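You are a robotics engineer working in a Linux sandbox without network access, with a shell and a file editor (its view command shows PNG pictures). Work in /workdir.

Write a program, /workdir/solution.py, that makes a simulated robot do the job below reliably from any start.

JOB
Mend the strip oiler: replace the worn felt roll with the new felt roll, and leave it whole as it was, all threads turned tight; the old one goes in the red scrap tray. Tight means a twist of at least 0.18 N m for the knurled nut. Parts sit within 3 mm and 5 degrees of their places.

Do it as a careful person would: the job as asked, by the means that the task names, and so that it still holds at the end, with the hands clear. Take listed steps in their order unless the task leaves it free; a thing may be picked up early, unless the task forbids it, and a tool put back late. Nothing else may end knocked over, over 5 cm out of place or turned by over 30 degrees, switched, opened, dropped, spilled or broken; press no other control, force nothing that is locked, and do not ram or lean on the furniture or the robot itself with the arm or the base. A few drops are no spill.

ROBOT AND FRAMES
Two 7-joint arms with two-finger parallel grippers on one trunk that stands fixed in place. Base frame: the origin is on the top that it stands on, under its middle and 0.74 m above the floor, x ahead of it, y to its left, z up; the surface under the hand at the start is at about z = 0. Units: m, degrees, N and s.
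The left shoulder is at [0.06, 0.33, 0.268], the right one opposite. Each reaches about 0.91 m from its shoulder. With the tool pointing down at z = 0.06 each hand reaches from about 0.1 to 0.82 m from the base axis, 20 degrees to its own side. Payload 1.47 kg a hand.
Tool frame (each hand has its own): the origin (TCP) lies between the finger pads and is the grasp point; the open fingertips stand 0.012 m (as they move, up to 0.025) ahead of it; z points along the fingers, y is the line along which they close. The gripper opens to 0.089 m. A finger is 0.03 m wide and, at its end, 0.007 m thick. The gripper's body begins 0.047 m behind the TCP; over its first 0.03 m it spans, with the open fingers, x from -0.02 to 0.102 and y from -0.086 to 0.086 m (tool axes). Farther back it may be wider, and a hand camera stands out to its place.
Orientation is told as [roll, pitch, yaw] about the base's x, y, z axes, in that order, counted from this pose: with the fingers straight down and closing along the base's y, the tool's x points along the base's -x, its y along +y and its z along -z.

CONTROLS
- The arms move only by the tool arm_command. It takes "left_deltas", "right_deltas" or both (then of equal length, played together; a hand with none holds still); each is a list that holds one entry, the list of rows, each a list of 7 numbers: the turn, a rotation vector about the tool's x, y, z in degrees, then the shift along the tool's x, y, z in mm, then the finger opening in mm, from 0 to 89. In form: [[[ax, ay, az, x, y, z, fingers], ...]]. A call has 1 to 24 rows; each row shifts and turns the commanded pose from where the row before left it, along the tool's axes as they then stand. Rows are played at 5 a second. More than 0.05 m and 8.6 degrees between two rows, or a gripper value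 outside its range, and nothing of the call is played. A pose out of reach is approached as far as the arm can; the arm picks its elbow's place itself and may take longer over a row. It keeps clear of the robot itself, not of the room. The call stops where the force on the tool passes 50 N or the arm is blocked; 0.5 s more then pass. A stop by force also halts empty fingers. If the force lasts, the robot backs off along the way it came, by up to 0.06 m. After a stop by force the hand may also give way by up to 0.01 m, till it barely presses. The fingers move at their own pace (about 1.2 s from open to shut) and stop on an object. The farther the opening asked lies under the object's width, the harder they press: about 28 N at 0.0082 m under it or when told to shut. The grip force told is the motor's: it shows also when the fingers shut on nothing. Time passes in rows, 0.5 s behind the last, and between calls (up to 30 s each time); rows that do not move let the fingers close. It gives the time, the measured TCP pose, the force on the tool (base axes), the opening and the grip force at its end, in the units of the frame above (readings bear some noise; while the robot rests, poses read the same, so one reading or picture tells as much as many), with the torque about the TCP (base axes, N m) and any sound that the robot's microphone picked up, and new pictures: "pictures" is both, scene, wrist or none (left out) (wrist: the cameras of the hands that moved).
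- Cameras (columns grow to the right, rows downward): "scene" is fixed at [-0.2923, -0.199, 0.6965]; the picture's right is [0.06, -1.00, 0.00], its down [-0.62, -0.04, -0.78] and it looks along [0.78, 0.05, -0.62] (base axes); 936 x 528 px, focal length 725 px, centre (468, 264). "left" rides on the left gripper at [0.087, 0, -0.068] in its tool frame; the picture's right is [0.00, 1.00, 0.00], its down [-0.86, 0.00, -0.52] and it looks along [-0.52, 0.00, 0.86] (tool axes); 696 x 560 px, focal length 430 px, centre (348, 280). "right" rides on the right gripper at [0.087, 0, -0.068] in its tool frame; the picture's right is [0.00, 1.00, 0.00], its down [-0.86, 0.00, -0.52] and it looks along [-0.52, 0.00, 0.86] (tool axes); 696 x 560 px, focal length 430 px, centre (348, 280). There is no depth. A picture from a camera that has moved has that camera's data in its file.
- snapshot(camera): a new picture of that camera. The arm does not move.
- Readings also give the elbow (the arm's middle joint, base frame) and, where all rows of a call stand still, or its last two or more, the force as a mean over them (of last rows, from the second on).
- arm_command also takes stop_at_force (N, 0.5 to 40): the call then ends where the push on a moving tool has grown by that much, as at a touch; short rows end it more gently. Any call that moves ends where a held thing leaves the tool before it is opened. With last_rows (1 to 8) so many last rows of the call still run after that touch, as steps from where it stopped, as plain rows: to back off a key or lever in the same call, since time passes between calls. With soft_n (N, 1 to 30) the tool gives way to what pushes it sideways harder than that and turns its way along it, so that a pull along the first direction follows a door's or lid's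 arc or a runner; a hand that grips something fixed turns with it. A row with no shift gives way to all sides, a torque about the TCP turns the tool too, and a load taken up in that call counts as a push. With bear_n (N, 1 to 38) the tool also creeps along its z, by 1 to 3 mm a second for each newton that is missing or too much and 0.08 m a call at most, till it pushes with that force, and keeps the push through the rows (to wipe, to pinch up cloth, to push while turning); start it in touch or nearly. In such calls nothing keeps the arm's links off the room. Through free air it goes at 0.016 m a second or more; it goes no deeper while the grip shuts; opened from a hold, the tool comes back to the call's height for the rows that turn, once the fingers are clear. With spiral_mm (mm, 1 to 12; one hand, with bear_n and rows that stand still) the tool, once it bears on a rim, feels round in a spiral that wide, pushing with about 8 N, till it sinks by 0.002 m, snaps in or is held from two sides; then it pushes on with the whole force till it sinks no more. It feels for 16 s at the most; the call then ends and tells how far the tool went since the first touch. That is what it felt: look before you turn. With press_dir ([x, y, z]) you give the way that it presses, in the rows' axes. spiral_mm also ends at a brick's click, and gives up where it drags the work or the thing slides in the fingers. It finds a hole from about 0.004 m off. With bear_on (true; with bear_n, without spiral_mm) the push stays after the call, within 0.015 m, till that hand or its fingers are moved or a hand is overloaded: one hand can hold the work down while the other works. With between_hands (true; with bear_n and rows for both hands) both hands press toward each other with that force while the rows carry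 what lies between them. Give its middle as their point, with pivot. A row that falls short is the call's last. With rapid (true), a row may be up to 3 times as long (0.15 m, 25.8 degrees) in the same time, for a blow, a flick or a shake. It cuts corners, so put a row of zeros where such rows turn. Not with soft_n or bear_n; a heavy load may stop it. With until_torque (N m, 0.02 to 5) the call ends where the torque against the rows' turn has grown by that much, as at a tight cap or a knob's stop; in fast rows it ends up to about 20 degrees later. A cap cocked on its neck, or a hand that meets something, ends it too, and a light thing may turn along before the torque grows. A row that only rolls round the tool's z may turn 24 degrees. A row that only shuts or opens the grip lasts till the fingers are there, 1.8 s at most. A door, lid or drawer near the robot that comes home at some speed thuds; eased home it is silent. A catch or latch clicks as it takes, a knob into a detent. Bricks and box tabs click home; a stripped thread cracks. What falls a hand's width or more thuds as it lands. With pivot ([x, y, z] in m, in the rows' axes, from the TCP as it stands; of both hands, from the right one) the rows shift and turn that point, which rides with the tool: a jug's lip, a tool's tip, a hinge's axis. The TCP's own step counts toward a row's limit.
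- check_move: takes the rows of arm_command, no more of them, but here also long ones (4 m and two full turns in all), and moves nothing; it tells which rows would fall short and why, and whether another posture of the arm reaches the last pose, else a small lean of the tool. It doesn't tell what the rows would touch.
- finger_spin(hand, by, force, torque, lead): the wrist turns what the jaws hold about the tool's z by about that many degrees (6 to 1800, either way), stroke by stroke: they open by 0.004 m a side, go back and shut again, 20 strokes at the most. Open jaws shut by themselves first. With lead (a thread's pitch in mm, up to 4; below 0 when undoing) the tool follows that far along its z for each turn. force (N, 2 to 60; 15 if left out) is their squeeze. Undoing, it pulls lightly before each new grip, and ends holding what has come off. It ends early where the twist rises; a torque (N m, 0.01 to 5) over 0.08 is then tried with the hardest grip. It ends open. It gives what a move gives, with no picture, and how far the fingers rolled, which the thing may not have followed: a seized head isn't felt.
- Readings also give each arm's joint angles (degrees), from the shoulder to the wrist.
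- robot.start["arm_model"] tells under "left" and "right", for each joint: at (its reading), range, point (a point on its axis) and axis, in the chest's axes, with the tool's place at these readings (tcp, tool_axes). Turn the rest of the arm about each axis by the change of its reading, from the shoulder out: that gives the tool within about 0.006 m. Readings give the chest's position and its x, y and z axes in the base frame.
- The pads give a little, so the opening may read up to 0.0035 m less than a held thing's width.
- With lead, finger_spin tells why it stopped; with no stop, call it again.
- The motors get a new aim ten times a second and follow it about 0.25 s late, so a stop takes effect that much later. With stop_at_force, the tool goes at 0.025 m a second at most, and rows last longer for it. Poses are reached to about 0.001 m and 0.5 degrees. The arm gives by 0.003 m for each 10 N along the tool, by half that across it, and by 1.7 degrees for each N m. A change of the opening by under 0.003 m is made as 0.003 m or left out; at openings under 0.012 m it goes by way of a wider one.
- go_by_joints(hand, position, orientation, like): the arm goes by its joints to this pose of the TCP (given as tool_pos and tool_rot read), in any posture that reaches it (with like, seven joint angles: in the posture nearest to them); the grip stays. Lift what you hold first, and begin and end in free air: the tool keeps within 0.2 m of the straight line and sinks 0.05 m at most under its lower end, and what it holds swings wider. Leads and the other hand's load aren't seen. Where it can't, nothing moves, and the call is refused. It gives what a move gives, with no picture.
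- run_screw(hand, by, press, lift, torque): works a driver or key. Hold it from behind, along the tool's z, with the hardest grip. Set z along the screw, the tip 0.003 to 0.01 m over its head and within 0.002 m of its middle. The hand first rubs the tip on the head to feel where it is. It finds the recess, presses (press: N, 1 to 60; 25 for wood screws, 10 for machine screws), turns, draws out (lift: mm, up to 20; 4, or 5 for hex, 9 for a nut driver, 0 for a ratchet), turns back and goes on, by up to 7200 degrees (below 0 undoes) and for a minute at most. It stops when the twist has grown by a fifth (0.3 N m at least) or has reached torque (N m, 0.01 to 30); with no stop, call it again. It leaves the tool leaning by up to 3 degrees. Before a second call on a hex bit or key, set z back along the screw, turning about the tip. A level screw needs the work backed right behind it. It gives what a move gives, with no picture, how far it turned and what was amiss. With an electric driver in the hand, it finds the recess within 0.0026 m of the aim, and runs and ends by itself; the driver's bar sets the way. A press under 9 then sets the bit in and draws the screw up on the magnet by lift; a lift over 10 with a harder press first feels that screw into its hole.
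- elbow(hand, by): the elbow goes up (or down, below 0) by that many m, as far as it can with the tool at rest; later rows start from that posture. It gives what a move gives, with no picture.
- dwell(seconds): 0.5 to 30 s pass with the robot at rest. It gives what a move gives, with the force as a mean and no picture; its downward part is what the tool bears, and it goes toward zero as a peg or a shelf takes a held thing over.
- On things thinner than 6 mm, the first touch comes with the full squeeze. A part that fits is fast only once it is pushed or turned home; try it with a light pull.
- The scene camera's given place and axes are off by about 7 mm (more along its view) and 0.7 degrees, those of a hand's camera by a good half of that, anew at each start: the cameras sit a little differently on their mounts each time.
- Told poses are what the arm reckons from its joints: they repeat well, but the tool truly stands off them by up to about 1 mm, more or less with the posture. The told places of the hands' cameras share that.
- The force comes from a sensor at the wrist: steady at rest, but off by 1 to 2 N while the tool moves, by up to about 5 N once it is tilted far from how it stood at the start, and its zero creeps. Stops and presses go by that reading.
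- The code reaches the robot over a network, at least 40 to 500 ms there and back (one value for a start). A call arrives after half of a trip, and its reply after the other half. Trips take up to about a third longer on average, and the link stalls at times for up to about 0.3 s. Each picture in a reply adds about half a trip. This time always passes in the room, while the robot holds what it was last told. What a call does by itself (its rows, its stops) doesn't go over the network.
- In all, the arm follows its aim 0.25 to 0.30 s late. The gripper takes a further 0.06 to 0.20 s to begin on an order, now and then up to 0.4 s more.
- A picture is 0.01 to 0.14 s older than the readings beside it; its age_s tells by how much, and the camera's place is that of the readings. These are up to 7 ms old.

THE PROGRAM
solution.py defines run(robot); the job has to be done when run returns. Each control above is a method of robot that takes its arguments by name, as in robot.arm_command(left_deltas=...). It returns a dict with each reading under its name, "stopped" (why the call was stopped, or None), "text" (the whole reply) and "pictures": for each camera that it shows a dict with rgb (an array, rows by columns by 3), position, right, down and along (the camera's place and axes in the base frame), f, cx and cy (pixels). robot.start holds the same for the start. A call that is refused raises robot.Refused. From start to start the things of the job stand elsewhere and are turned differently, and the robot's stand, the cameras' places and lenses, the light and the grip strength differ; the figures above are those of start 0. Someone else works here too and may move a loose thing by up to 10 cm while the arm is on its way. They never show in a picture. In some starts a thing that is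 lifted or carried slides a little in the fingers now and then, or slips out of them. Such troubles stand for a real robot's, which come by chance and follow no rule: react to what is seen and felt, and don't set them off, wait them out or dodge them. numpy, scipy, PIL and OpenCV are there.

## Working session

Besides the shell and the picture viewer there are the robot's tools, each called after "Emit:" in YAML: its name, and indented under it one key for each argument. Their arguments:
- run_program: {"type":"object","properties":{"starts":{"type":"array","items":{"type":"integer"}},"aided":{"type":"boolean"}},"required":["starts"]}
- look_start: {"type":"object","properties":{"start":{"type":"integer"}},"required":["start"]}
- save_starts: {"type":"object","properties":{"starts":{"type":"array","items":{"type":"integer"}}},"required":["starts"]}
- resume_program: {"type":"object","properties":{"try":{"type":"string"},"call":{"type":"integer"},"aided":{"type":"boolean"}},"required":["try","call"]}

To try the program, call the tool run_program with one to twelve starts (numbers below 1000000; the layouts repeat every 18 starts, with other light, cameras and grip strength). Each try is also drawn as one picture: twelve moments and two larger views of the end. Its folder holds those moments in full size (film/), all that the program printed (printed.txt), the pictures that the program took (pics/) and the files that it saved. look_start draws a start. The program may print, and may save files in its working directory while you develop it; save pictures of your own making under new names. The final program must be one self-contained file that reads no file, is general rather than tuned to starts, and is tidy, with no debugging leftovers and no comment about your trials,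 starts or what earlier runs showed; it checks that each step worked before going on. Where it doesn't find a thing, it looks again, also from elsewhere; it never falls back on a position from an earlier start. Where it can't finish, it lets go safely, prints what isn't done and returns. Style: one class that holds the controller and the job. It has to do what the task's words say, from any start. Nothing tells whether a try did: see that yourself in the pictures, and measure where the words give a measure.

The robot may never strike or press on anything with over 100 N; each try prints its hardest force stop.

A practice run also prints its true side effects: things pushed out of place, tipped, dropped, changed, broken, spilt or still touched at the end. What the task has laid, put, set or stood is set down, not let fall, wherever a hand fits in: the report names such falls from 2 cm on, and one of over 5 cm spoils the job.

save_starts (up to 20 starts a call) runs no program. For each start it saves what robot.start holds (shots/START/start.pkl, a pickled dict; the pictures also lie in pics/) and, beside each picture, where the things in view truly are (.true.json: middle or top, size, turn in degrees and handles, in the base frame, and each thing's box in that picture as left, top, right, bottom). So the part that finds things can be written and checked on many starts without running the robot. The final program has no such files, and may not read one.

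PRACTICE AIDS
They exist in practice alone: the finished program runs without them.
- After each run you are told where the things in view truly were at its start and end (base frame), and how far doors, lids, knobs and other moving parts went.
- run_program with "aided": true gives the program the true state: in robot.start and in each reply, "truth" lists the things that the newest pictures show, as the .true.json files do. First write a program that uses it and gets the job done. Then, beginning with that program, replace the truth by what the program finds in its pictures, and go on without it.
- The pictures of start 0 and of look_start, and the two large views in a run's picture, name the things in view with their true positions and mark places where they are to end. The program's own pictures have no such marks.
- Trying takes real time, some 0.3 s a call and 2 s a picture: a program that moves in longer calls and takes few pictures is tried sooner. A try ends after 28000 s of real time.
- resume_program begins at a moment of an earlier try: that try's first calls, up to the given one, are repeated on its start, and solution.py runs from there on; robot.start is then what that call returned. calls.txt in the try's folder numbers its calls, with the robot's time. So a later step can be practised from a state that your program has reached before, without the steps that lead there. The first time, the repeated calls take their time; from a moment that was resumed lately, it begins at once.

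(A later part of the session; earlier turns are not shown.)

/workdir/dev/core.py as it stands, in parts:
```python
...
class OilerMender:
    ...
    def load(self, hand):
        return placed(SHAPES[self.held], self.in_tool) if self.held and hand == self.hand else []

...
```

```bash
cd /workdir; cat dev/src/p5_job.py dev/src/p6_run.py; cat dev/devlib.py dev/devrun.py
```

```text
    # ---- planning how to take and put -------------------------------------------------------

    def sites_for(self, hand, name, purpose):
        """Poses at which the part may be let go (on the bench: under it), the preferred ones first."""
        if purpose == "seat":
            seat = shifted(self.seat_of(name), (name == "nut") * THREAD * UP)
            yaws = {"bridge": (0,), "nut": range(0, 360, 45)}.get(name, (0, 180))
            return [seat @ frame(yaw=yaw) for yaw in yaws]
        if purpose == "tray":
            return [self.where["tray"] @ frame((0, 0, 0.022), yaw) for yaw in range(0, 360, 30)]
        return [frame(spot, yaw_of(self.where["oiler"]) + yaw) for spot in self.parking_spots(hand, name)
                for yaw in (0, 180, 90, 270, 45, 135, 225, 315)]

    def parking_spots(self, hand, name):
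        """Spots of bare bench near the oiler, away from everything else and easy for the hand."""
        oiler = self.where["oiler"]
        cells = grid([(centre - 0.36, centre + 0.36) for centre in oiler[:2, 3]], 0.02)
        masks = [uncovered(view, self.things(but=["new roll"])) for view in self.wide_views]
        bare = paint_at(self.wide_views, masks, "bench", cells).mean(0).filled(0).astype(np.float32)
        solids = self.things(but=[name]) + self.spoilt_spots + TRUNK
        room = np.minimum(*(gap_to(solids, cells + z * UP) for z in (0.01, 0.08)))
        room -= np.hypot(*SHAPES[name][0].half[:2])
        usable = (cv2.blur(bare, (5, 5)) > 0.6) & (room > 0.03)
        spots, room = cells[usable], room[usable]
        ease = np.array([ease_of(hand, hanging(spot + 0.03 * UP, bearing_of(hand, spot) + 180)) for spot in spots])
        apart = np.linalg.norm((spots - SHOULDERS[OTHER[hand]])[:, :2], axis=1)
        cost = (np.linalg.norm(spots - oiler[:3, 3], axis=1) - 2 * np.minimum(room, 0.075) - 0.3 * ease
                - 2 * np.minimum(apart, 0.36))
        chosen = []
        for spot in spots[np.argsort(cost)]:
            if len(chosen) < 6 and all(np.linalg.norm(spot - other) > 0.035 for other in chosen):
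                chosen.append(spot)
        return chosen

    def lane_merit(self, hand, tool, opening, solids, load=()):
        """How well the hand fits at this pose and on its ways in and out: up to 1.3, or None."""
        lengths = np.linspace(0, HOVER, 4)[1:]
        back, up = [backed(tool, length) for length in lengths], [shifted(tool, length * UP) for length in lengths]
        ease, gap = min(ease_of(hand, pose) for pose in (tool, back[-1], up[-1])), 0.008
        for poses, carried in (([tool], ()), (back, ()), (up, load)):
            if min(ease, gap) > 0:
                gap = self.clearance(hand, poses, opening, solids, carried, enough=gap)
        return gap / 0.008 + 0.3 * ease if min(ease, gap) > 0 else None

    def putting_poses(self, hand, name, in_tool, purpose, sites, best_only=False):
        """(merit, place) for the places at which the hand can put a part held like this, best first."""
        solids, opening, found = self.things(but=[name]), grip_of(name, in_tool).release, []
        lies = ways_to_set_down(name, in_tool) if purpose == "bench" else [(0.0, np.eye(4))]
        for (cost, lie), (rank, site) in product(lies, enumerate(sites)):
            if best_only and found and found[0][0] > 1 - cost:
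                break
            merit = self.lane_merit(hand, site @ lie @ inverse(in_tool), opening, solids)
            if merit is not None:
                found = best_first([*found, (merit - cost - 0.001 * rank, site @ lie)])
        return found

    def taking_poses(self, hand, name, purpose):
        """(merit, grasp) for the best ways to take the part that also let the hand put it."""
        pose, solids, found = self.where[name], self.things(but=[name]), []
        sites = self.sites_for(hand, name, purpose)[:16]
        # On its way up the part may brush what it lies against, and its seat guides it.
        core = [solid._replace(half=np.maximum(solid.half - 2 * MM, 0.5 * MM)) for solid in SHAPES[name]
                if not self.at_seat(name, pose)]
        unavoidable, puts_by_hold = LIE_COSTS[tilt_of(name, pose) > 135], {}
        for grasp in grasps(name, pose):
            to_beat = found[4][0] if len(found) > 4 else -np.inf
            if 1.2 - grasp.cost < to_beat:
                break
            if any(distance(grasp.tool, tool) < 0.005 and turn_between(grasp.tool, tool) < 6 for tool in self.blocked):
                continue
            in_tool = squared_up(name, inverse(grasp.tool) @ pose)
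            hold = tuple(in_tool.round(4).flat)
            if puts_by_hold.get(hold) == []:
                continue
            merit = self.lane_merit(hand, grasp.tool, grasp.opening, solids, placed(core, in_tool))
            if (merit is None or merit - grasp.cost < to_beat
                    or self.clearance(hand, [grasp.tool], grasp.width, solids) <= 0
                    or gap_to(placed(SHAPES[name], in_tool), hand_points(grasp.opening)[0]).min() < MM):
                continue
            if hold not in puts_by_hold:
                puts_by_hold[hold] = self.putting_poses(hand, name, in_tool, purpose, sites, best_only=True)
            if puts_by_hold[hold]:
                cost = grasp.cost + max(0.0, 1 - unavoidable - puts_by_hold[hold][0][0])
                found = best_first([*found, (merit - cost, grasp)])
        return found

    # ---- taking -----------------------------------------------------------------------------

    def approach(self, name, purpose):
        """Bring the open fingers of the better hand over the part; gives the grasp, or None."""
        @lru_cache(maxsize=None)
        def plan(hand):
            return self.taking_poses(hand, name, purpose)

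        def merit(hand):
            return plan(hand)[0][0] if plan(hand) else -np.inf

        hands = [self.hand, OTHER[self.hand]]
        if merit(hands[0]) < 0.5 and merit(hands[1]) > merit(hands[0]) + 0.25:
            hands.reverse()
        for hand in filter(plan, hands):
            if hand != self.hand:
                self.work_with(hand)
                if name not in self.seated:
                    self.locate(name)
                plan.cache_clear()
            for _, grasp in plan(hand):
                if self.opening[hand] != grasp.opening:
                    self.fingers(hand, grasp.opening)
                if self.travel(hand, backed(grasp.tool, HOVER), [grasp.tool, shifted(grasp.tool, HOVER * UP)]):
                    return grasp
        return None

    def take(self, name, grasp):
        """Close in on the part, free it, grip it and lift it."""
        hand, at_seat = self.hand, self.at_seat(name, self.where[name])
        confirmed = self.doubted is not None and distance(self.doubted, self.where[name]) < 0.002
        self.doubted = None
        if not (at_seat or confirmed or self.is_there(name, 0.003)):
            self.doubted = self.where[name]
            raise RuntimeError(f"the {name} seems to have moved")
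        self.settle(backed(grasp.tool, HOVER))
        if not self.feel_toward(grasp.tool, 0.003):
            self.settle(grasp.tool)
        elif distance(self.tool(hand), grasp.tool) > 0.004:
            self.blocked.append(grasp.tool)
            raise RuntimeError(f"the fingers met something on their way to the {name}")
        self.seated.discard(name)
        if at_seat and name == "nut":
            self.unscrew()
        self.fingers(hand, 0)
        if abs(self.width(hand) - grasp.width + 1) > 4:
            self.blocked.append(grasp.tool)
            raise RuntimeError(f"the fingers missed the {name}")
        self.held, self.in_tool = name, squared_up(name, inverse(self.tool(hand)) @ self.where.pop(name))
        self.slide(hand, shifted(self.tool(hand), HOVER * UP), 0.006, stop_at_force=15)
        self.see_in_hand()

    def see_in_hand(self):
        """Correct the held part's pose in the tool if the camera shows that it has slid."""
        if self.held == "worn roll":
            return
        tool, view, shape = self.tool(self.hand), self.look(self.hand), SHAPES[self.held]
        view = view._replace(robot=view.robot[len(shape):])
        best = Fit(tool @ self.in_tool, 0.45 if self.held == "new roll" else 0.66, 0)
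        for slip in (0, 0.006, 0.012, 0.018):
            result = fit(shape, shifted(tool @ self.in_tool, -slip * UP), [view], self.things(),
                         (0.005, 0.001, 0.005, 1, 5, 2), (20, 10, 5, 3), tool[:3, :3])
            if result.count > 20 and result.support > best.support + 0.1 * (best.count > 0):
                best = result
        seen = inverse(tool) @ best.pose
        if distance(seen, self.in_tool) > 0.002 or turn_between(seen, self.in_tool) > 3.5:
            self.in_tool = squared_up(self.held, seen)

    # ---- putting ----------------------------------------------------------------------------

    def carry(self, purpose):
        """Bring the held part over a place for it; gives that place."""
        hand, name = self.hand, self.held
        for _, place in self.putting_poses(hand, name, self.in_tool, purpose, self.sites_for(hand, name, purpose)):
            goal = place @ inverse(self.in_tool)
            if self.travel(hand, shifted(goal, HOVER * UP), [goal, backed(goal, HOVER)]):
                return place
        raise RuntimeError(f"the {hand} hand finds no way to put the {name} down")

    def press_down(self, rows, **options):
        """Bear lightly straight down for so many rows, giving way as the options say."""
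        self.play(self.hand, [self.aim[self.hand]] * rows, bear_n=5,
                  press_dir=(-self.tool(self.hand)[2, :3]).tolist(), **options)

    def lower(self, place, purpose):
        """Set the held part down by touch; tells whether it came to rest as low as it should."""
        goal = place @ inverse(self.in_tool)

        def height():
            return self.tool(self.hand)[2, 3] - goal[2, 3]

        self.settle(shifted(goal, HOVER * UP))
        if not self.feel_toward(shifted(goal, -0.01 * UP), 0.0022):
            return False
        if purpose != "seat":
            return height() < (0.024 if self.held == "worn roll" else 0.008)
        tolerance = {"new roll": 0.005, "bridge": 0.0028, "nut": 0.004}[self.held]
        for attempt in range(4):
            if height() < tolerance:
                break
            if attempt:
                self.press_down(3, spiral_mm=4)
            self.press_down(20, soft_n=2)
        return -0.003 < height() < tolerance

    def put(self, purpose):
        """Carry the held part to its place, set it down, let it go and see that it stays."""
        hand, name = self.hand, self.held
        place = self.carry(purpose)
        if purpose == "tray" and not self.is_there("tray", 0.008):
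            self.locate("tray")
            place = self.carry(purpose)
        self.see_in_hand()
        if not self.lower(place, purpose):
            if purpose == "bench":
                self.spoilt_spots += placed([rod("trim", 15, (0, 30))], frame(place[:3, 3] * [1, 1, 0]))
            raise RuntimeError(f"the {name} did not come to rest in its place")
        self.held, self.where[name] = None, place
        self.fingers(hand, grip_of(name, self.in_tool).release)
        on_stud = name == "nut" and purpose == "seat"
        if on_stud:
            self.screw_on()
        self.draw_back()
        if on_stud or not self.is_there(name, 0.003):
            self.locate(name)
        if purpose == "tray" and not self.is_there("tray", 0.008):
            self.locate("tray")
            self.locate(name)

    def draw_back(self):
        """Take the working hand off the work: up with a part in it, else open and straight back."""
        hand, tool = self.hand, self.tool(self.hand)
        if not self.held and self.opening[hand] == 0:
            self.fingers(hand, min(max(self.width(hand) + 10, 38), WIDE_OPEN))
        if tool[2, 3] < 0.17:
            self.play(hand, line(tool, shifted(tool, HOVER * UP) if self.held else backed(tool, HOVER), 0.01))

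    # ---- the nut ----------------------------------------------------------------------------

    def spin_nut(self, way, torque):
        """Set the open fingers square round the nut and turn it on (1) or off (-1); gives why that stopped."""
        hand, seat = self.hand, self.seat_of("nut")
        rise = self.where["nut"][2, 3] - seat[2, 3]
        self.settle(hanging(apply(seat, ROUND_NUT[:3, 3] + rise * UP), heading_and_lean(self.tool(hand))[0]))
        reply = self.use("finger_spin", hand, by=way * 1800, lead=way * PITCH, force=30, torque=torque)
        rise -= reply.get("fingers rolled", 0) / 360 * PITCH * MM
        self.where["nut"] = shifted(seat, np.clip(rise, 0, THREAD) * UP)
        if self.width(hand) < GRIPS["nut"].width - 6:
            self.fingers(hand, self.opening[hand])
            raise RuntimeError("the fingers lost the nut")
        return reply["stopped"] or ""

    def unscrew(self):
        self.nut_tight = False
        for _ in range(8):
            if "come off" in self.spin_nut(-1, torque=0.8):
                self.where["nut"] = self.tool(self.hand) @ inverse(ROUND_NUT)
                return
        raise RuntimeError("the nut does not come off")

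    def screw_on(self):
        for _ in range(8):
            if self.spin_nut(1, torque=1.6 * TIGHT) and self.twist_borne() > 1.15 * TIGHT:
                self.nut_tight = True
                return
        raise RuntimeError("the nut does not get tight")

    def twist_borne(self):
        """Turn the nut on in small steps with the hardest grip; gives the most twist that it bears."""
        hand = self.hand
        zero, most = self.now[f"{hand}_moment"][2], 0.0
        self.fingers(hand, 0)
        for _ in range(8):
            self.play(hand, [self.aim[hand] @ frame(yaw=1.2)])
            most = max(most, self.now[f"{hand}_moment"][2] - zero)
            if most > 1.4 * TIGHT:
                break
        self.fingers(hand, GRIPS["nut"].release)
        return most

    # ---- the job ----------------------------------------------------------------------------

    def is_done(self, name, purpose):
        """Whether the part, as last seen, lies where it should; one that sits in its seat is noted."""
        pose = self.where[name]
        if (distance(pose, self.seat_of(name)) < 0.0028 and tilt_of(name, pose) < 4.5
                and (name != "nut" or self.nut_tight)):
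            self.seated.add(name)
            self.reckon_from(self.where["oiler"])
        if purpose == "seat" or name in self.seated:
            return purpose == "seat" and name in self.seated
        if purpose == "tray":
            return bool(np.all(np.abs((inverse(self.where["tray"]) @ pose)[:3, 3]) < (0.06, 0.04, 0.029)))
        return tilt_of(name, pose) < 10 and self.room_round(name, pose) > 0.02

    def move(self, name, purpose, attempt):
        """One attempt at getting a part to its seat, the tray or the bench; tells whether it is there."""
        if not attempt:
            self.blocked = []
        if self.held:
            self.put(purpose if attempt % 2 else "bench")
            return self.is_done(name, purpose)
        if name not in self.seated:
            self.locate(name)
            if self.is_done(name, purpose):
                return True
        # A part that cannot go straight to its place is first set down where it is easier to take.
        for goal in dict.fromkeys([purpose if tilt_of(name, self.where[name]) < 40 else "bench", "bench"]):
            grasp = self.approach(name, goal)
            if grasp:
                self.take(name, grasp)
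                self.put(goal)
                return self.is_done(name, purpose)
        raise RuntimeError(f"neither hand can get at the {name}")

    def persist(self, attempts, step, *arguments):
        """Repeat a step until it tells that it has worked."""
        for attempt in range(attempts):
            try:
                if attempt and self.hand:
                    self.draw_back()
                if step(*arguments, attempt):
                    return True
            except RuntimeError as trouble:
                print(f"Trouble: {trouble}.")
        return False

    def clear_away(self, attempt):
        """Set down whatever is still held and take the working hand out of the way."""
        if self.held and attempt < 2:
            self.put("bench")
        elif self.held:
            tool = self.tool(self.hand)
            self.feel_toward(shifted(tool, -tool[2, 3] * UP))
            self.where[self.held], self.held = self.tool(self.hand) @ self.in_tool, None
        if self.hand:
            self.draw_back()
            self.stand_aside(self.hand)
        return True

    def mend(self):
        left = list(STEPS)
        if self.persist(2, self.find_things):
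            while left and self.persist(16, self.move, left[0].part, left[0].purpose):
                left.pop(0)
        self.persist(4, self.clear_away)
        print("Not done: " + "; ".join(step.words for step in left) + "." if left else "The oiler is mended.")


def run(robot):
    OilerMender(robot).mend()


# ======== development harness (not part of the final program) ========
import pickle, traceback, time
def true_poses(things):
    P = {}
    t = {x['name']: x for x in things}
    for k, n in (('tray', 'red scrap tray'), ('rest', 'roll rest'), ('leaflet', 'leaflet')):
        if n in t: P[k] = frame((*t[n]['centre'][:2], 0), t[n]['yaw'])
    for k, n in (('new roll', 'new felt roll'), ('worn roll', 'worn felt roll'), ('nut', 'knurled nut')):
        if n in t: P[k] = frame(t[n]['centre'], t[n]['yaw'])
    if 'oiler bridge' in t: P['bridge'] = frame(np.array(t['oiler bridge']['centre']) - [0, 0, .019], t['oiler bridge']['yaw'])
    return P

LOG = open('log.txt', 'w')
def log(*a): print(*a, file=LOG, flush=True)

class Dev(OilerMender):
    def __init__(s, robot):
        s.truth = {}; s.raw = {}; s.nview = 0; s.ncall = 0
        super().__init__(robot)
        s.note_truth(robot.start)
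    def note_truth(s, r):
        for t in r.get('truth') or []:
            o = s.raw.get(t['name'])
            if o and 'centre' in t and t['name'] != {'nut': 'knurled nut', 'bridge': 'oiler bridge', 'new roll': 'new felt roll', 'worn roll': 'worn felt roll'}.get(s.held) and np.linalg.norm(np.array(t['centre']) - o['centre']) > .003:
                log('      TRUTH', t['name'], t['centre'], t['yaw'], t['tilt'])
            s.raw[t['name']] = t
        s.truth.update(true_poses(r.get('truth') or []))
    def call(s, control, **a):
        r = super().call(control, **a); s.note_truth(r); s.ncall += 1
        h = a.get('hand') or a.get('camera') or ('left' if 'left_deltas' in a else 'right')
        n = s.now; rows = a.get(h + '_deltas')
        opt = {k: v for k, v in a.items() if not k.endswith('deltas') and k not in ('hand', 'camera')}
        extra = {k: v for k, v in r.items() if not k.startswith(('left', 'right', 'chest')) and k not in ('text', 'pictures', 'truth', 'time_s', 'stopped')}
        if control == 'check_move':
            if 'fall short' in r['text']: log('   check', r['text'][:200])
        elif control != 'snapshot':
            log(f"   .{s.ncall} t{n['time_s']} {control[:6]} {h[0]} n{len(rows[0]) if rows else ''} {opt or ''}", n[h + '_tool_pos'], n[h + '_tool_rot'], 'F', n[h + '_ft_force'], 'M', n[h + '_moment'], 'w', n[h + '_grip_width'], n[h + '_finger_force'], 'q', [round(q) for q in n[h + '_joint angles']], str(r.get('stopped') or '')[:130], extra or '')
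        return r
    def look(s, hand):
        v = super().look(hand); s.nview += 1
        pickle.dump(dict(hand=hand, picture=s.now['pictures'][hand], mount=s.mount[hand], robot=[tuple(x) for x in v.robot], tool=s.tool(hand), width=s.width(hand), truth=dict(s.raw), where=dict(s.where), held=s.held, in_tool=s.in_tool, call=s.ncall), open(f'view{s.nview:03d}.pkl', 'wb'))
        log(f'   .{s.ncall} view {s.nview}')
        if s.held:
            t = s.raw.get({'nut': 'knurled nut', 'bridge': 'oiler bridge', 'new roll': 'new felt roll', 'worn roll': 'worn felt roll'}[s.held])
            if t:
                c = apply(s.tool(hand) @ s.in_tool, [0, 0, .019 if s.held == 'bridge' else 0])
                log('      HELD', s.held, 'true-model in tool', (s.tool(hand)[:3, :3].T @ (np.array(t['centre']) - c) * 1e3).round(1), 'tilt', t['tilt'], 'model tilt', round(angle((s.tool(hand) @ s.in_tool)[:3, 2], UP), 1))
        return v

_fit = fit
def fit(shape, pose, views, others, *a, **k):
    r = _fit(shape, pose, views, others, *a, **k)
    f = r[0] if k.get('with_mount') else r
    name = next((n for n, x in SHAPES.items() if x is shape), 'assembly')
    if f.pose is not None:
        log(f'      fit {name} v{len(views)} sup {f.support:.2f} n{f.count} at', (f.pose[:3, 3] * 1e3).round(1), f'yaw {yaw_of(f.pose):.1f} moved', ((f.pose[:3, 3] - pose[:3, 3]) * 1e3).round(1), np.degrees(Rotation.from_matrix(f.pose[:3, :3] @ pose[:3, :3].T).as_rotvec()).round(1))
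    else:
        log(f'      fit {name} none')
    return r
def _wrap(name):
    f = getattr(OilerMender, name)
    def g(s, *a, **k):
        log('>>', name, *[x for x in a if isinstance(x, (str, int, float))])
        before = s.in_tool; t0 = time.process_time()
        try: r = f(s, *a, **k)
        except RuntimeError as e:
            if not hasattr(e, 'seen'): log('!!', e); e.seen = 1
            raise
        if name == 'see_in_hand' and s.in_tool is not before: log('   SLID', s.held, ((s.in_tool - before)[:3, 3] * 1e3).round(1), round(turn_between(before, s.in_tool), 1))
        if name == 'twist_borne': log('   TWIST', round(r, 2))
        if name == 'lower': log('   HEIGHT', s.held, a[1], r, round((s.tool(s.hand) - a[0] @ inverse(s.in_tool))[2, 3] * 1e3, 1))
        if name in ('is_there', 'is_done') and not r: log('   NOT', name, a[0])
        if name == 'taking_poses': log('   PLAN', a[0], [(round(m, 2), round(g.cost, 2)) for m, g in r[:2]], round(time.process_time() - t0, 1), 's')
        if name == 'locate':
            t = s.raw.get(NAMES.get(a[0])); p = s.where[a[0]]
            if t: log('   LOCATED', a[0], 'err', ((apply(p, [0, 0, .019 * (a[0] == 'bridge')]) - t['centre']) * 1e3).round(1), 'tilt', round(tilt_of(a[0], p)), t['tilt'])
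        return r
    setattr(Dev, name, g)
NAMES = {'nut': 'knurled nut', 'bridge': 'oiler bridge', 'new roll': 'new felt roll', 'worn roll': 'worn felt roll', 'tray': 'red scrap tray'}
for _n in ('move', 'take', 'put', 'locate', 'calibrate', 'unscrew', 'screw_on', 'survey', 'see_in_hand', 'twist_borne', 'lower', 'is_there', 'is_done', 'taking_poses', 'press_down', 'clear_away', 'find_things'):
    _wrap(_n)

def run(robot):
    m = Dev(robot)
    try:
        m.mend()
    finally:
        pickle.dump({k: v for k, v in m.__dict__.items() if k not in ('robot', 'wide_views', 'spoilt_spots')}, open('state.pkl', 'wb'))
```

```bash
cd /workdir; cat runs/028_start14/printed.txt | head -40; grep -n "hardest press\|leant\|other arm" runs/028_start14/log.txt | cut -c1-420
```

```text
Trouble: the bridge slipped out of the fingers.
Trouble: neither hand can get at the bridge.
Trouble: the left hand fell short (stopped in row 1 (left hand): the arm was blocked (hand on the other arm); the commanded pose is now the measured one).
Trouble: the new roll slipped out of the fingers.
Trouble: the nut slipped out of the fingers.
Trouble: the nut is not to be seen.
The oiler is mended.
303:   check left hand would fall short: row 7, 8, 9, 10, 11, 12, 13, 14, 15, 16, 17, 18, 19, 20, 21, 22, 23, 24 (row 7: the arm would meet the other arm; short by 0.003 m and 4.0 degrees; another posture of the a
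305:   check left hand would fall short: row 6, 7, 8, 9, 10, 11, 12, 13, 14, 15, 16, 17, 18, 19, 20 (row 6: the arm would meet the other arm; short by 0.005 m and 7.0 degrees; another posture of the arm reaches th
306:   check left hand would fall short: row 4, 5, 6, 7, 8, 9, 10, 11, 12, 13, 14 (row 4: the arm would meet the other arm; short by 0.009 m and 14.0 degrees; another posture of the arm reaches the last pose)
307:   check left hand would fall short: row 3, 4, 5, 6, 7, 8, 9, 10, 11, 12, 13, 14, 15, 16, 17, 18, 19, 20, 21, 22 (row 3: the arm would meet the other arm; short by 0.004 m and 7.0 degrees; another posture of t
308:   check left hand would fall short: row 6, 7, 8, 9, 10, 11, 12, 13, 14, 15, 16, 17, 18, 19, 20 (row 6: the arm would meet the other arm; short by 0.006 m and 7.0 degrees; another posture of the arm reaches th
309:   check left hand would fall short: row 3, 4, 5, 6, 7, 8, 9, 10, 11, 12, 13 (row 3: the arm would meet the other arm; short by 0.006 m and 7.0 degrees; another posture of the arm reaches the last pose)
310:   check left hand would fall short: row 4, 5, 6, 7, 8, 9, 10, 11, 12, 13, 14, 15, 16, 17, 18, 19, 20, 21, 22, 23, 24 (row 4: the arm would meet the other arm; short by 0.003 m and 5.0 degrees; another posture
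311:   check left hand would fall short: row 6, 7, 8, 9, 10, 11, 12, 13, 14, 15, 16, 17, 18, 19, 20 (row 6: the arm would meet the other arm; short by 0.007 m and 7.0 degrees; another posture of the arm reaches th
312:   check left hand would fall short: row 4, 5, 6, 7, 8, 9, 10, 11, 12, 13 (row 4: the arm would meet the other arm; short by 0.014 m and 14.0 degrees; another posture of the arm reaches the last pose)
313:   check left hand would fall short: row 3, 4, 5, 6, 7, 8, 9, 10, 11, 12, 13 (row 3: the arm would meet the other arm; short by 0.005 m and 6.0 degrees; another posture of the arm reaches the last pose)
314:   check left hand would fall short: row 3, 4, 5, 6, 7, 8, 9, 10, 11, 12, 13 (row 3: the arm would meet the other arm; short by 0.006 m and 6.0 degrees; another posture of the arm reaches the last pose)
315:   check left hand would fall short: row 2, 3, 4, 5, 6, 7, 8, 9, 10, 11, 12, 13, 14, 15 (row 2: the arm would meet the other arm; short by 0.003 m and 6.0 degrees; another posture of the arm reaches the last p
316:   check left hand would fall short: row 2, 3, 4, 5, 6, 7, 8, 9, 10, 11, 12, 13, 14, 15, 16 (row 2: the arm would meet the other arm; short by 0.005 m and 12.0 degrees; another posture of the arm reaches the l
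317:   check left hand would fall short: row 2, 3, 4, 5, 6, 7, 8, 9, 10, 11, 12, 13 (row 2: the arm would meet the other arm; short by 0.007 m and 13.0 degrees; another posture of the arm reaches the last pose)
318:   check left hand would fall short: row 2, 3, 4, 5, 6, 7, 8, 9, 10, 11, 12, 13, 14, 15, 16, 17, 18 (row 2: the arm would meet the other arm; short by 0.001 m and 4.0 degrees; another posture of the arm reache
319:   check left hand would fall short: row 3, 4, 5, 6, 7, 8, 9, 10, 11, 12, 13, 14, 15, 16, 17, 18, 19, 20, 21, 22, 23 (row 3: the arm would meet the other arm; short by 0.004 m and 7.0 degrees; another posture 
320:   check left hand would fall short: row 3, 4, 5, 6, 7, 8, 9, 10, 11, 12, 13, 14, 15, 16 (row 3: the arm would meet the other arm; short by 0.005 m and 9.0 degrees; another posture of the arm reaches the last 
321:   check left hand would fall short: row 3, 4, 5, 6, 7, 8, 9, 10, 11, 12, 13, 14, 15, 16, 17 (row 3: the arm would meet the other arm; short by 0.008 m and 16.0 degrees; another posture of the arm reaches the 
322:   check left hand would fall short: row 2, 3, 4, 5, 6, 7, 8, 9, 10, 11, 12, 13, 14 (row 2: the arm would meet the other arm; short by 0.002 m and 3.0 degrees; another posture of the arm reaches the last pose)
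323:   check left hand would fall short: row 3, 4, 5, 6, 7, 8, 9, 10, 11, 12, 13, 14, 15, 16, 17, 18, 19 (row 3: the arm would meet the other arm; short by 0.003 m and 8.0 degrees; another posture of the arm reach
324:   check left hand would fall short: row 3, 4, 5, 6, 7, 8, 9, 10, 11, 12, 13 (row 3: the arm would meet the other arm; short by 0.008 m and 11.0 degrees; another posture of the arm reaches the last pose)
325:   check left hand would fall short: row 3, 4, 5, 6, 7, 8, 9, 10, 11, 12, 13, 14, 15, 16 (row 3: the arm would meet the other arm; short by 0.007 m and 11.0 degrees; another posture of the arm reaches the last
326:   check left hand would fall short: row 3, 4, 5, 6, 7, 8, 9, 10, 11, 12, 13, 14, 15, 16, 17, 18 (row 3: the arm would meet the other arm; short by 0.002 m and 3.0 degrees; another posture of the arm reaches t
327:   check left hand would fall short: row 3, 4, 5, 6, 7, 8, 9, 10, 11, 12, 13, 14, 15 (row 3: the arm would meet the other arm; short by 0.004 m and 5.0 degrees; another posture of the arm reaches the last pose
328:   check left hand would fall short: row 3, 4, 5, 6, 7, 8, 9, 10, 11, 12, 13, 14, 15, 16, 17, 18, 19 (row 3: the arm would meet the other arm; short by 0.005 m and 9.0 degrees; another posture of the arm reach
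329:   check left hand would fall short: row 3, 4, 5, 6, 7, 8, 9, 10, 11, 12, 13 (row 3: the arm would meet the other arm; short by 0.011 m and 13.0 degrees; another posture of the arm reaches the last pose)
330:   check left hand would fall short: row 4, 5, 6, 7, 8, 9, 10, 11, 12, 13, 14, 15, 16, 17 (row 4: the arm would meet the other arm; short by 0.008 m and 9.0 degrees; another posture of the arm reaches the last
331:   check left hand would fall short: row 4, 5, 6, 7, 8, 9, 10, 11, 12, 13, 14, 15, 16, 17, 18 (row 4: the arm would meet the other arm; short by 0.011 m and 16.0 degrees; another posture of the arm reaches the
332:   check left hand would fall short: row 3, 4, 5, 6, 7, 8, 9, 10, 11, 12, 13, 14, 15 (row 3: the arm would meet the other arm; short by 0.004 m and 4.0 degrees; another posture of the arm reaches the last pose
333:   check left hand would fall short: row 4, 5, 6, 7, 8, 9, 10, 11, 12, 13, 14, 15, 16, 17, 18, 19, 20 (row 4: the arm would meet the other arm; short by 0.005 m and 9.0 degrees; another posture of the arm reac
334:   check left hand would fall short: row 4, 5, 6, 7, 8, 9, 10, 11, 12, 13, 14 (row 4: the arm would meet the other arm; short by 0.013 m and 13.0 degrees; another posture of the arm reaches the last pose)
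585:   check left hand would fall short: row 16, 17, 18, 19, 20, 21, 22 (row 16: the arm would meet the other arm; short by 0.016 m and 6.0 degrees; another posture of the arm reaches the last pose)
586:   check left hand would fall short: row 10, 11, 12, 13 (row 10: the arm would meet the other arm; short by 0.026 m and 13.0 degrees; another posture of the arm reaches the last pose)
587:   check left hand would fall short: row 16, 17, 18, 19, 20, 21, 22, 23 (row 16: the arm would meet the other arm; short by 0.004 m and 2.0 degrees; no clear posture reaches the last pose from here; it does wi
588:   check left hand would fall short: row 9, 10, 11, 12, 13 (row 9: the arm would meet the other arm; short by 0.01 m and 4.0 degrees; another posture of the arm reaches the last pose)
591:   .317 t723.1 arm_co l n1  [0.2042, -0.1908, 0.1715] [-0.5, -0.2, 105.1] F [1.6, 2.9, -2.8] M [-0.17, -0.18, -0.1] w 0.0881 0.0 q [57, 18, 20, 105, -8, 59, 5]  {'the right upper arm leant on something, up to 4 N': ''}
593:   .320 t725.0 arm_co l n1  [0.2043, -0.19, 0.1729] [-0.8, -0.1, 104.9] F [0.3, 2.5, -2.3] M [-0.14, -0.24, -0.14] w 0.0883 0.1 q [57, 17, 20, 106, -8, 59, 5]  {'the right upper arm leant on something, up to 4 N': ''}
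594:   .321 t726.0 arm_co l n12  [0.2047, -0.1902, 0.173] [-0.9, 0.1, 104.7] F [0.8, 1.9, -0.6] M [-0.17, -0.07, -0.05] w 0.0883 0.0 q [57, 17, 20, 106, -8, 58, 5] stopped in row 1 (left hand): the arm was blocked (hand on the other arm); the commanded pose is now the measured one {'stops so far': 1, 'stopped in row 1 (left hand)': 'the arm was blocked (hand on the other arm); the commanded pose is now the measured o
595:!! the left hand fell short (stopped in row 1 (left hand): the arm was blocked (hand on the other arm); the commanded pose is now the measured one)
598:   check left hand would fall short: row 1, 2, 3, 4, 5, 6, 7, 14, 15, 16 (row 1: the arm would meet the other arm; short by 0.058 m and 0.0 degrees; no clear posture reaches the last pose from here; it does wi
599:   check left hand would fall short: row 1, 2, 3, 4, 6, 7, 8, 9, 10, 11, 12, 13, 14 (row 1: the arm would meet the other arm; short by 0.026 m and 0.0 degrees; another posture of the arm reaches the last pose)
600:   check left hand would fall short: row 1, 2, 3, 4, 5, 6, 7, 8, 14, 15, 16 (row 1: the arm would meet the other arm; short by 0.028 m and 0.0 degrees; no clear posture reaches the last pose from here; it does
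601:   check left hand would fall short: row 1, 2, 3, 4, 5, 6, 7 (row 1: the arm would meet the other arm; short by 0.058 m and 0.0 degrees; another posture of the arm reaches the last pose)
604:   check left hand would fall short: row 1, 2, 3, 4, 5, 6, 7, 8, 9, 10, 11, 12, 13 (row 1: the arm would meet the other arm; short by 0.005 m and 7.0 degrees; another posture of the arm reaches the last pose)
605:   check left hand would fall short: row 1, 2, 3, 4, 5, 6, 7, 8, 9, 10, 11, 12, 13, 14, 15, 16 (row 1: the arm would meet the other arm; short by 0.005 m and 7.0 degrees; another posture of the arm reaches the
606:   check left hand would fall short: row 1, 2, 3, 4, 5, 6, 7, 8, 9, 10, 11 (row 1: the arm would meet the other arm; short by 0.005 m and 6.0 degrees; another posture of the arm reaches the last pose)
607:   check left hand would fall short: row 1, 2, 3, 4, 5, 6, 7, 8, 9, 10, 11, 12, 13, 14, 15, 16, 17, 18, 19 (row 1: the arm would meet the other arm; short by 0.005 m and 7.0 degrees; another posture of the arm
608:   check left hand would fall short: row 1, 2, 3, 4, 5, 6, 7, 8 (row 1: the arm would meet the other arm; short by 0.005 m and 6.0 degrees; another posture of the arm reaches the last pose)
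609:   check left hand would fall short: row 1, 2, 3, 4, 5, 6, 7, 8, 9, 10, 11, 12, 13, 14, 15 (row 1: the arm would meet the other arm; short by 0.018 m and 0.0 degrees; another posture of the arm reaches the las
610:   check left hand would fall short: row 1, 2, 3, 4, 5, 6, 7, 8, 9, 10, 11, 12, 13, 14, 15, 16, 17, 18 (row 1: the arm would meet the other arm; short by 0.018 m and 0.0 degrees; another posture of the arm rea
611:   check left hand would fall short: row 1, 2, 3, 4, 5, 6, 7, 8, 9, 10, 11, 12, 13 (row 1: the arm would meet the other arm; short by 0.018 m and 0.0 degrees; another posture of the arm reaches the last pose)
612:   check left hand would fall short: row 1, 2, 3, 4, 5, 6, 7, 8, 9, 10, 11, 12, 13, 14, 15, 16, 17, 18, 19, 20, 21 (row 1: the arm would meet the other arm; short by 0.018 m and 0.0 degrees; another posture of
613:   check left hand would fall short: row 1, 2, 3, 4, 5, 6, 7, 8, 9, 10 (row 1: the arm would meet the other arm; short by 0.018 m and 0.0 degrees; another posture of the arm reaches the last pose)
614:   check left hand would fall short: row 1, 2, 3, 4, 5, 6, 7, 8, 9, 10, 11, 12, 13, 14, 15, 16 (row 1: the arm would meet the other arm; short by 0.023 m and 0.0 degrees; another posture of the arm reaches the
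615:   check left hand would fall short: row 1, 2, 3, 4, 5, 6, 7, 8, 9, 10, 11, 12, 13, 14, 15, 16, 17, 18, 19 (row 1: the arm would meet the other arm; short by 0.023 m and 0.0 degrees; another posture of the arm
616:   check left hand would fall short: row 1, 2, 3, 4, 5, 6, 7, 8, 9, 10, 11, 12, 13, 14 (row 1: the arm would meet the other arm; short by 0.023 m and 0.0 degrees; another posture of the arm reaches the last po
617:   check left hand would fall short: row 1, 2, 3, 4, 5, 6, 7, 8, 9, 10, 11, 12, 13, 14, 15, 16, 17, 18, 19, 20, 21, 22 (row 1: the arm would meet the other arm; short by 0.023 m and 0.0 degrees; another postur
618:   check left hand would fall short: row 1, 2, 3, 4, 5, 6, 7, 8, 9, 10, 11 (row 1: the arm would meet the other arm; short by 0.023 m and 0.0 degrees; another posture of the arm reaches the last pose)
619:   check left hand would fall short: row 1, 2, 3, 4 (row 1: the arm would meet the other arm; short by 0.028 m and 0.0 degrees; another posture of the arm reaches the last pose)
620:   check left hand would fall short: row 1, 2, 3, 4 (row 1: the arm would meet the other arm; short by 0.028 m and 0.0 degrees; another posture of the arm reaches the last pose)
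621:   check left hand would fall short: row 1, 2, 3, 4, 5, 6, 7, 8, 9, 10, 11, 12, 13, 14, 15 (row 1: the arm would meet the other arm; short by 0.028 m and 0.0 degrees; another posture of the arm reaches the las
622:   check left hand would fall short: row 1, 2, 3, 4 (row 1: the arm would meet the other arm; short by 0.028 m and 0.0 degrees; another posture of the arm reaches the last pose)
623:   check left hand would fall short: row 1, 2, 3, 4, 5, 6, 7, 8, 9, 10, 11, 12 (row 1: the arm would meet the other arm; short by 0.028 m and 0.0 degrees; another posture of the arm reaches the last pose)
624:   check left hand would fall short: row 1, 2, 3, 4, 5, 6 (row 1: the arm would meet the other arm; short by 0.029 m and 0.0 degrees; another posture of the arm reaches the last pose)
625:   check left hand would fall short: row 1, 2, 3, 4, 5, 6 (row 1: the arm would meet the other arm; short by 0.029 m and 0.0 degrees; another posture of the arm reaches the last pose)
626:   check left hand would fall short: row 1, 2, 3, 4, 5, 6 (row 1: the arm would meet the other arm; short by 0.029 m and 0.0 degrees; another posture of the arm reaches the last pose)
627:   check left hand would fall short: row 1, 2, 3, 4, 5, 6, 7, 8, 9, 10, 11, 12, 13 (row 1: the arm would meet the other arm; short by 0.029 m and 0.0 degrees; another posture of the arm reaches the last pose)
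696:   check left hand would fall short: row 12, 13, 14 (row 12: the arm would meet the other arm; short by 0.01 m and 0.0 degrees; another posture of the arm reaches the last pose)
697:   check left hand would fall short: row 8, 9, 10, 11, 12, 13, 14, 15, 16, 17, 18 (row 8: the arm would meet the other arm; short by 0.004 m and 4.0 degrees; no clear posture reaches the last pose from here; i
698:   check left hand would fall short: row 9, 10, 11, 12, 13, 14, 15, 16, 17, 18, 19, 20, 21 (row 9: the arm would meet the other arm; short by 0.006 m and 7.0 degrees; another posture of the arm reaches the las
699:   check left hand would fall short: row 11, 12, 13, 14, 15, 16, 17, 18, 19, 20, 21, 22 (row 11: the arm would meet the other arm; short by 0.007 m and 7.0 degrees; no clear posture reaches the last pose from 
700:   check left hand would fall short: row 10, 11, 12, 13, 14, 15, 16, 17, 18, 19, 20, 21, 22 (row 10: the arm would meet the other arm; short by 0.007 m and 7.0 degrees; another posture of the arm reaches the l
701:   check left hand would fall short: row 14, 15 (row 14: the arm would meet the other arm; short by 0.02 m and 0.0 degrees; no clear posture reaches the last pose from here; it does with the tool turned by [-1
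1111:   check left hand would fall short: row 11, 12, 13, 14 (row 11: the arm would meet the other arm; short by 0.012 m and 1.0 degrees; no clear posture reaches the last pose from here; it does with the tool turn
1112:   check left hand would fall short: row 11, 12, 13, 14 (row 11: the arm would meet the other arm; short by 0.007 m and 0.0 degrees; no clear posture reaches the last pose from here; it does with the tool turn
1113:   check left hand would fall short: row 11, 12, 13 (row 11: the arm would meet the other arm; short by 0.014 m and 1.0 degrees; no clear posture reaches the last pose from here; it does with the tool turned b
1114:   check left hand would fall short: row 20, 21, 22, 23, 24 (row 20: the arm would meet the other arm; short by 0.016 m and 0.0 degrees; no clear posture reaches the last pose from here; it does with the tool 
1115:   check left hand would fall short: row 11, 12, 13 (row 11: the arm would meet the other arm; short by 0.008 m and 0.0 degrees; no clear posture reaches the last pose from here; it does with the tool turned b
1116:   check left hand would fall short: row 21, 22 (row 21: the arm would meet the other arm; short by 0.023 m and 0.0 degrees; another posture of the arm reaches the last pose)
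1117:   check left hand would fall short: row 20, 21, 22 (row 20: the arm would meet the other arm; short by 0.021 m and 0.0 degrees; no clear posture reaches the last pose from here; it does with the tool turned b
1118:   check left hand would fall short: row 23 (row 23: the arm would meet the other arm; short by 0.009 m and 0.0 degrees; no clear posture reaches the last pose from here; it does with the tool turned by [-13.0
1123:   check left hand would fall short: row 6, 7, 8, 9, 10, 11, 12 (row 6: the arm would meet the other arm; short by 0.011 m and 7.0 degrees; no clear posture reaches the last pose from here; it does with the to
1124:   check left hand would fall short: row 5, 6, 7, 8, 9, 10 (row 5: the arm would meet the other arm; short by 0.011 m and 6.0 degrees; no clear posture reaches the last pose from here; it does with the tool tu
1125:   check left hand would fall short: row 9 (row 9: the arm would meet the other arm; short by 0.022 m and 0.0 degrees; no clear posture reaches the last pose from here; it does with the tool turned by [-11.0, 
1211:   check left hand would fall short: row 4, 5, 6, 7, 8, 10 (row 4: the arm would meet the other arm; short by 0.012 m and 7.0 degrees; no clear posture reaches the last pose from here; it does with the tool tu
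1212:   check left hand would fall short: row 9, 10, 11, 12, 13, 14, 15 (row 9: the arm would meet the other arm; short by 0.005 m and 4.0 degrees; no clear posture reaches the last pose from here)
```

```bash
cd /workdir; cat dev/drops.py; cat dev/sum.sh; cat runs/028_start27/printed.txt | head -20
```

```text
FORCE_END = [False]
_grasps = grasps
def grasps(name, pose):
    G = _grasps(name, pose)
    return [g for g in G if g.width > 45] or G if FORCE_END[0] else G

class Dropper(Dev):
    def take(s, name, grasp):
        FORCE_END[0] = False
        if grasp.width > 45: log('!! END GRIP', name)
        return super().take(name, grasp)
    def approach(s, name, purpose):
        g = super().approach(name, purpose)
        if g is None and purpose == 'bench' and FORCE_END[0]: FORCE_END[0] = False; return s.approach(name, purpose)
        return g
    CHANCE = {'worn roll': .15, 'new roll': .4, 'bridge': .5, 'nut': .9}
    def __init__(s, robot):
        super().__init__(robot)
        s.dice = np.random.default_rng(int(robot.start['pictures']['scene']['rgb'].sum()) % 100000 + int(time.time()) % 1000)
        s.due = False
    def move(s, name, purpose, attempt):
        if attempt == 0: FORCE_END[0] = False; s.due = s.dice.random() < s.CHANCE[name]
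        return super().move(name, purpose, attempt)
    def go_along(s, hand, legs):
        if legs and s.held and s.due and hand == s.hand:
            s.due = False; FORCE_END[0] = s.held != 'nut' and s.dice.random() < .6
            poses = sum(legs, []); k = int(s.dice.integers(0, len(poses) + 1))
            if k: super().go_along(hand, [poses[:k]])
            log('!! STAGED DROP', s.held, k, len(poses), ((s.tool(hand) @ s.in_tool)[:3, 3] * 1e3).round())
            s.fingers(hand, GRIPS[s.held].width + 8); s.call('dwell', seconds=0.6); s.fingers(hand, 0)
            s.check_hold()
            legs = [poses[k:]] if k < len(poses) else [poses[-1:]]
        return super().go_along(hand, legs)

def run(robot):
    m = Dropper(robot)
    try:
        m.mend()
    finally:
        pickle.dump({k: v for k, v in m.__dict__.items() if k not in ('robot', 'wide_views', 'spoilt_spots', 'dice')}, open('state.pkl', 'wb'))
for d in $(ls -d /workdir/runs/$1_start* | sort -V); do echo "== $(basename $d) $(grep -c ' view ' $d/log.txt) views: $(tail -1 $d/printed.txt | cut -c1-40)"; grep -E "^!!|>> press_down|>> survey|TWIST|SLID|HEIGHT.*False|NOT|>> calibrate" $d/log.txt | tail -n +3 | cut -c1-100 | sed 's/^ *//' | paste -sd'|' | cut -c1-900; done
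Trouble: the new roll slipped out of the fingers.
Trouble: the new roll slipped out of the fingers.
Trouble: the bridge slipped out of the fingers.
Trouble: the nut slipped out of the fingers.
Trouble: the fingers missed the nut.
The oiler is mended.
```

```bash
cd /workdir; f=runs/028_start14/log.txt; sed -n '280,302p;335,345p;575,597p;628,640p' $f | grep -v "fit \|check left" | cut -c1-210; python3 - <<'E'
import pickle,numpy as np
s=pickle.load(open('/workdir/runs/028_start14/state.pkl','rb'))
for k,v in s['where'].items(): print(k,(v[:3,3]*1e3).round())
E
grep -c "meet the other arm" runs/02[45]*/log.txt
```

```text
   .141 t450.7 arm_co r n12  [0.3765, -0.4613, 0.409] [0.3, 0.1, 80.7] F [-0.4, 0.4, 0.3] M [-0.07, -0.06, -0.01] w 0.0888 0.0 q [-13, -24, -7, 110, -3, 94, 80]  
   .142 t451.8 arm_co r n1  [0.3861, -0.4827, 0.4096] [0.2, 0.1, 76.3] F [-0.1, -0.1, 1.2] M [-0.01, -0.02, -0.01] w 0.0888 0.0 q [-14, -21, -8, 107, -3, 93, 82]  
>> calibrate
   .144 t455.4 arm_co l n12  [0.3825, 0.2027, 0.409] [0.1, -0.1, -114.7] F [-0.5, 0.6, 0.5] M [-0.1, -0.07, 0.01] w 0.0888 0.2 q [-43, -36, 41, 108, 23, 100, 62]  
   .145 t457.1 elbow l n {'by': 0.3} [0.3825, 0.203, 0.4095] [0.1, -0.3, -114.3] F [-0.2, 0.7, 0.5] M [-0.1, -0.03, 0.0] w 0.0888 0.1 q [-11, -26, 23, 109, 10, 94, 77]  
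   .146 t460.3 arm_co l n12  [0.3804, -0.0766, 0.4092] [0.0, 0.1, -106.5] F [-0.6, 0.1, 0.0] M [-0.03, -0.07, 0.01] w 0.0888 0.1 q [10, 17, 54, 73, -14, 97, 134]  
   .147 t462.6 arm_co l n7  [0.3804, -0.0762, 0.1997] [-0.1, 0.1, -106.5] F [-0.3, 0.3, 0.3] M [-0.05, -0.03, 0.01] w 0.0888 0.1 q [5, 16, 52, 108, -14, 62, 136]  
   .148 view 25
   .150 t466.7 arm_co l n12  [0.373, -0.0631, 0.2003] [0.2, 0.3, 174.8] F [-0.9, 0.6, 0.6] M [-0.09, -0.13, 0.0] w 0.0888 0.0 q [-9, 17, 66, 112, -18, 62, 59]  
   .151 t467.9 arm_co l n1  [0.3726, -0.0631, 0.2008] [-0.2, 0.1, 168.5] F [-0.6, 0.4, 0.6] M [-0.07, -0.07, 0.0] w 0.0888 0.1 q [-11, 19, 68, 112, -20, 63, 54]  
   .152 view 26
   .154 t472.0 arm_co l n12  [0.3059, -0.1071, 0.2005] [0.0, 0.2, 85.3] F [-0.3, 1.0, 0.2] M [-0.15, -0.03, 0.02] w 0.0888 0.0 q [-10, 32, 83, 111, -35, 69, -9]  
   .155 t473.6 elbow l n {'by': 0.3} [0.3059, -0.1073, 0.2009] [0.1, 0.1, 85.6] F [-0.2, 0.5, 0.5] M [-0.08, -0.05, 0.01] w 0.0888 0.0 q [9, 12, 55, 112, -12, 61, -25]  
   .156 t474.6 arm_co l n1  [0.2992, -0.1112, 0.2007] [0.0, 0.0, 78.5] F [-0.4, 0.6, 0.4] M [-0.1, -0.06, 0.0] w 0.0888 0.1 q [9, 13, 56, 112, -12, 61, -31]  
   .157 view 27
   .159 t478.7 arm_co l n12  [0.3077, -0.1226, 0.201] [-0.1, 0.0, -0.3] F [-0.5, 0.3, 0.5] M [-0.05, -0.06, 0.01] w 0.0888 0.1 q [2, 22, 67, 108, -23, 64, -103]  
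   .160 t479.8 arm_co l n1  [0.3085, -0.1229, 0.2006] [-0.1, -0.1, -6.5] F [-0.2, 1.0, 0.7] M [-0.14, -0.03, 0.01] w 0.0888 0.0 q [2, 23, 68, 108, -24, 65, -108]  
   .161 view 28
>> locate bridge
   .163 t482.8 arm_co l n5  [0.1864, -0.1686, 0.2001] [0.1, -0.1, -0.9] F [-0.7, 0.3, 0.5] M [-0.05, -0.09, 0.01] w 0.0888 0.2 q [16, 22, 67, 108, -23, 64, -89]  
   .164 t484.1 arm_co l n1  [0.1854, -0.1683, 0.1739] [0.1, 0.0, -1.0] F [-0.5, 0.5, 0.2] M [-0.08, -0.07, 0.01] w 0.0888 0.0 q [18, 24, 65, 111, -25, 61, -87]  
   .165 view 29
   .199 t507.6 arm_co l n6  [0.1845, -0.1694, 0.3458] [0.0, 0.0, -1.0] F [-0.4, 0.4, 0.9] M [-0.07, -0.05, 0.0] w 0.0888 0.1 q [17, 18, 71, 88, -16, 86, -93]  
   .200 t510.8 arm_co l n12  [0.264, -0.1492, 0.3453] [0.1, -0.2, 82.0] F [-0.2, 0.4, 0.2] M [-0.07, -0.02, 0.01] w 0.0888 0.0 q [21, 14, 54, 87, -11, 85, -23]  
   .201 t514.1 arm_co l n12  [0.3433, -0.1286, 0.3457] [0.0, -0.2, 164.7] F [-0.3, 0.7, 0.5] M [-0.13, -0.06, 0.02] w 0.0888 0.1 q [26, 16, 39, 81, -10, 86, 50]  
   .202 t515.9 arm_co l n5  [0.3756, -0.1201, 0.3461] [-0.1, -0.2, -160.9] F [-0.3, 0.7, -0.1] M [-0.11, -0.05, 0.02] w 0.0888 0.1 q [28, 18, 34, 78, -9, 87, 80]  
   .203 view 30
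   .307 t711.0 arm_co l n5  [0.4126, -0.2774, 0.0803] [-0.3, 10.2, 119.6] F [-0.4, 0.5, 0.1] M [-0.07, -0.06, 0.02] w 0.0439 0.1 q [53, 48, 11, 74, -11, 48, 5]  
>> is_there worn roll 0.003
   .308 view 46
>> is_there tray 0.008
   .309 view 47
>> is_done worn roll tray
>> move new roll seat 0
>> locate new roll
   .315 t718.6 arm_co l n4  [0.4117, -0.278, 0.1743] [-0.8, 10.1, 119.5] F [-0.2, 0.9, 0.2] M [-0.15, -0.03, 0.01] w 0.0439 0.1 q [53, 43, 11, 68, -10, 60, 4]  
   .316 t721.3 arm_co l n9  [0.2032, -0.192, 0.175] [-0.4, 0.0, 105.5] F [-0.5, 0.5, 0.4] M [-0.08, -0.08, 0.0] w 0.0439 0.1 q [57, 17, 20, 105, -7, 59, 5]  
   .317 t723.1 arm_co l n1  [0.2042, -0.1908, 0.1715] [-0.5, -0.2, 105.1] F [1.6, 2.9, -2.8] M [-0.17, -0.18, -0.1] w 0.0881 0.0 q [57, 18, 20, 105, -8, 59, 5]  {'the right upper arm leant on something, up to 4
   .318 view 48
   .320 t725.0 arm_co l n1  [0.2043, -0.19, 0.1729] [-0.8, -0.1, 104.9] F [0.3, 2.5, -2.3] M [-0.14, -0.24, -0.14] w 0.0883 0.1 q [57, 17, 20, 106, -8, 59, 5]  {'the right upper arm leant on something, up to 4 
   .321 t726.0 arm_co l n12  [0.2047, -0.1902, 0.173] [-0.9, 0.1, 104.7] F [0.8, 1.9, -0.6] M [-0.17, -0.07, -0.05] w 0.0883 0.0 q [57, 17, 20, 106, -8, 58, 5] stopped in row 1 (left hand): the arm was blocked 
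!! the left hand fell short (stopped in row 1 (left hand): the arm was blocked (hand on the other arm); the commanded pose is now the measured one)
>> move new roll seat 1
>> locate new roll
leaflet [526. -51.   0.]
oiler [341. -92.   0.]
tray [ 418. -286.    0.]
rest [205.  83.   0.]
worn roll [ 418. -286.   22.]
new roll [341. -92.  69.]
bridge [341. -92.  95.]
nut [ 367. -134.  108.]
runs/024_start18/log.txt:0
runs/024_start20/log.txt:0
runs/024_start21/log.txt:0
runs/024_start22/log.txt:0
runs/024_start23/log.txt:0
runs/024_start24/log.txt:0
runs/024_start25/log.txt:0
runs/024_start26/log.txt:0
runs/024_start28/log.txt:0
runs/024_start29/log.txt:0
runs/025_start13/log.txt:33
runs/025_start18/log.txt:0
runs/025_start21/log.txt:0
runs/025_start26/log.txt:0
runs/025_start30/log.txt:7
runs/025_start31/log.txt:3
runs/025_start32/log.txt:0
runs/025_start33/log.txt:0
runs/025_start34/log.txt:0
runs/025_start9/log.txt:0
```

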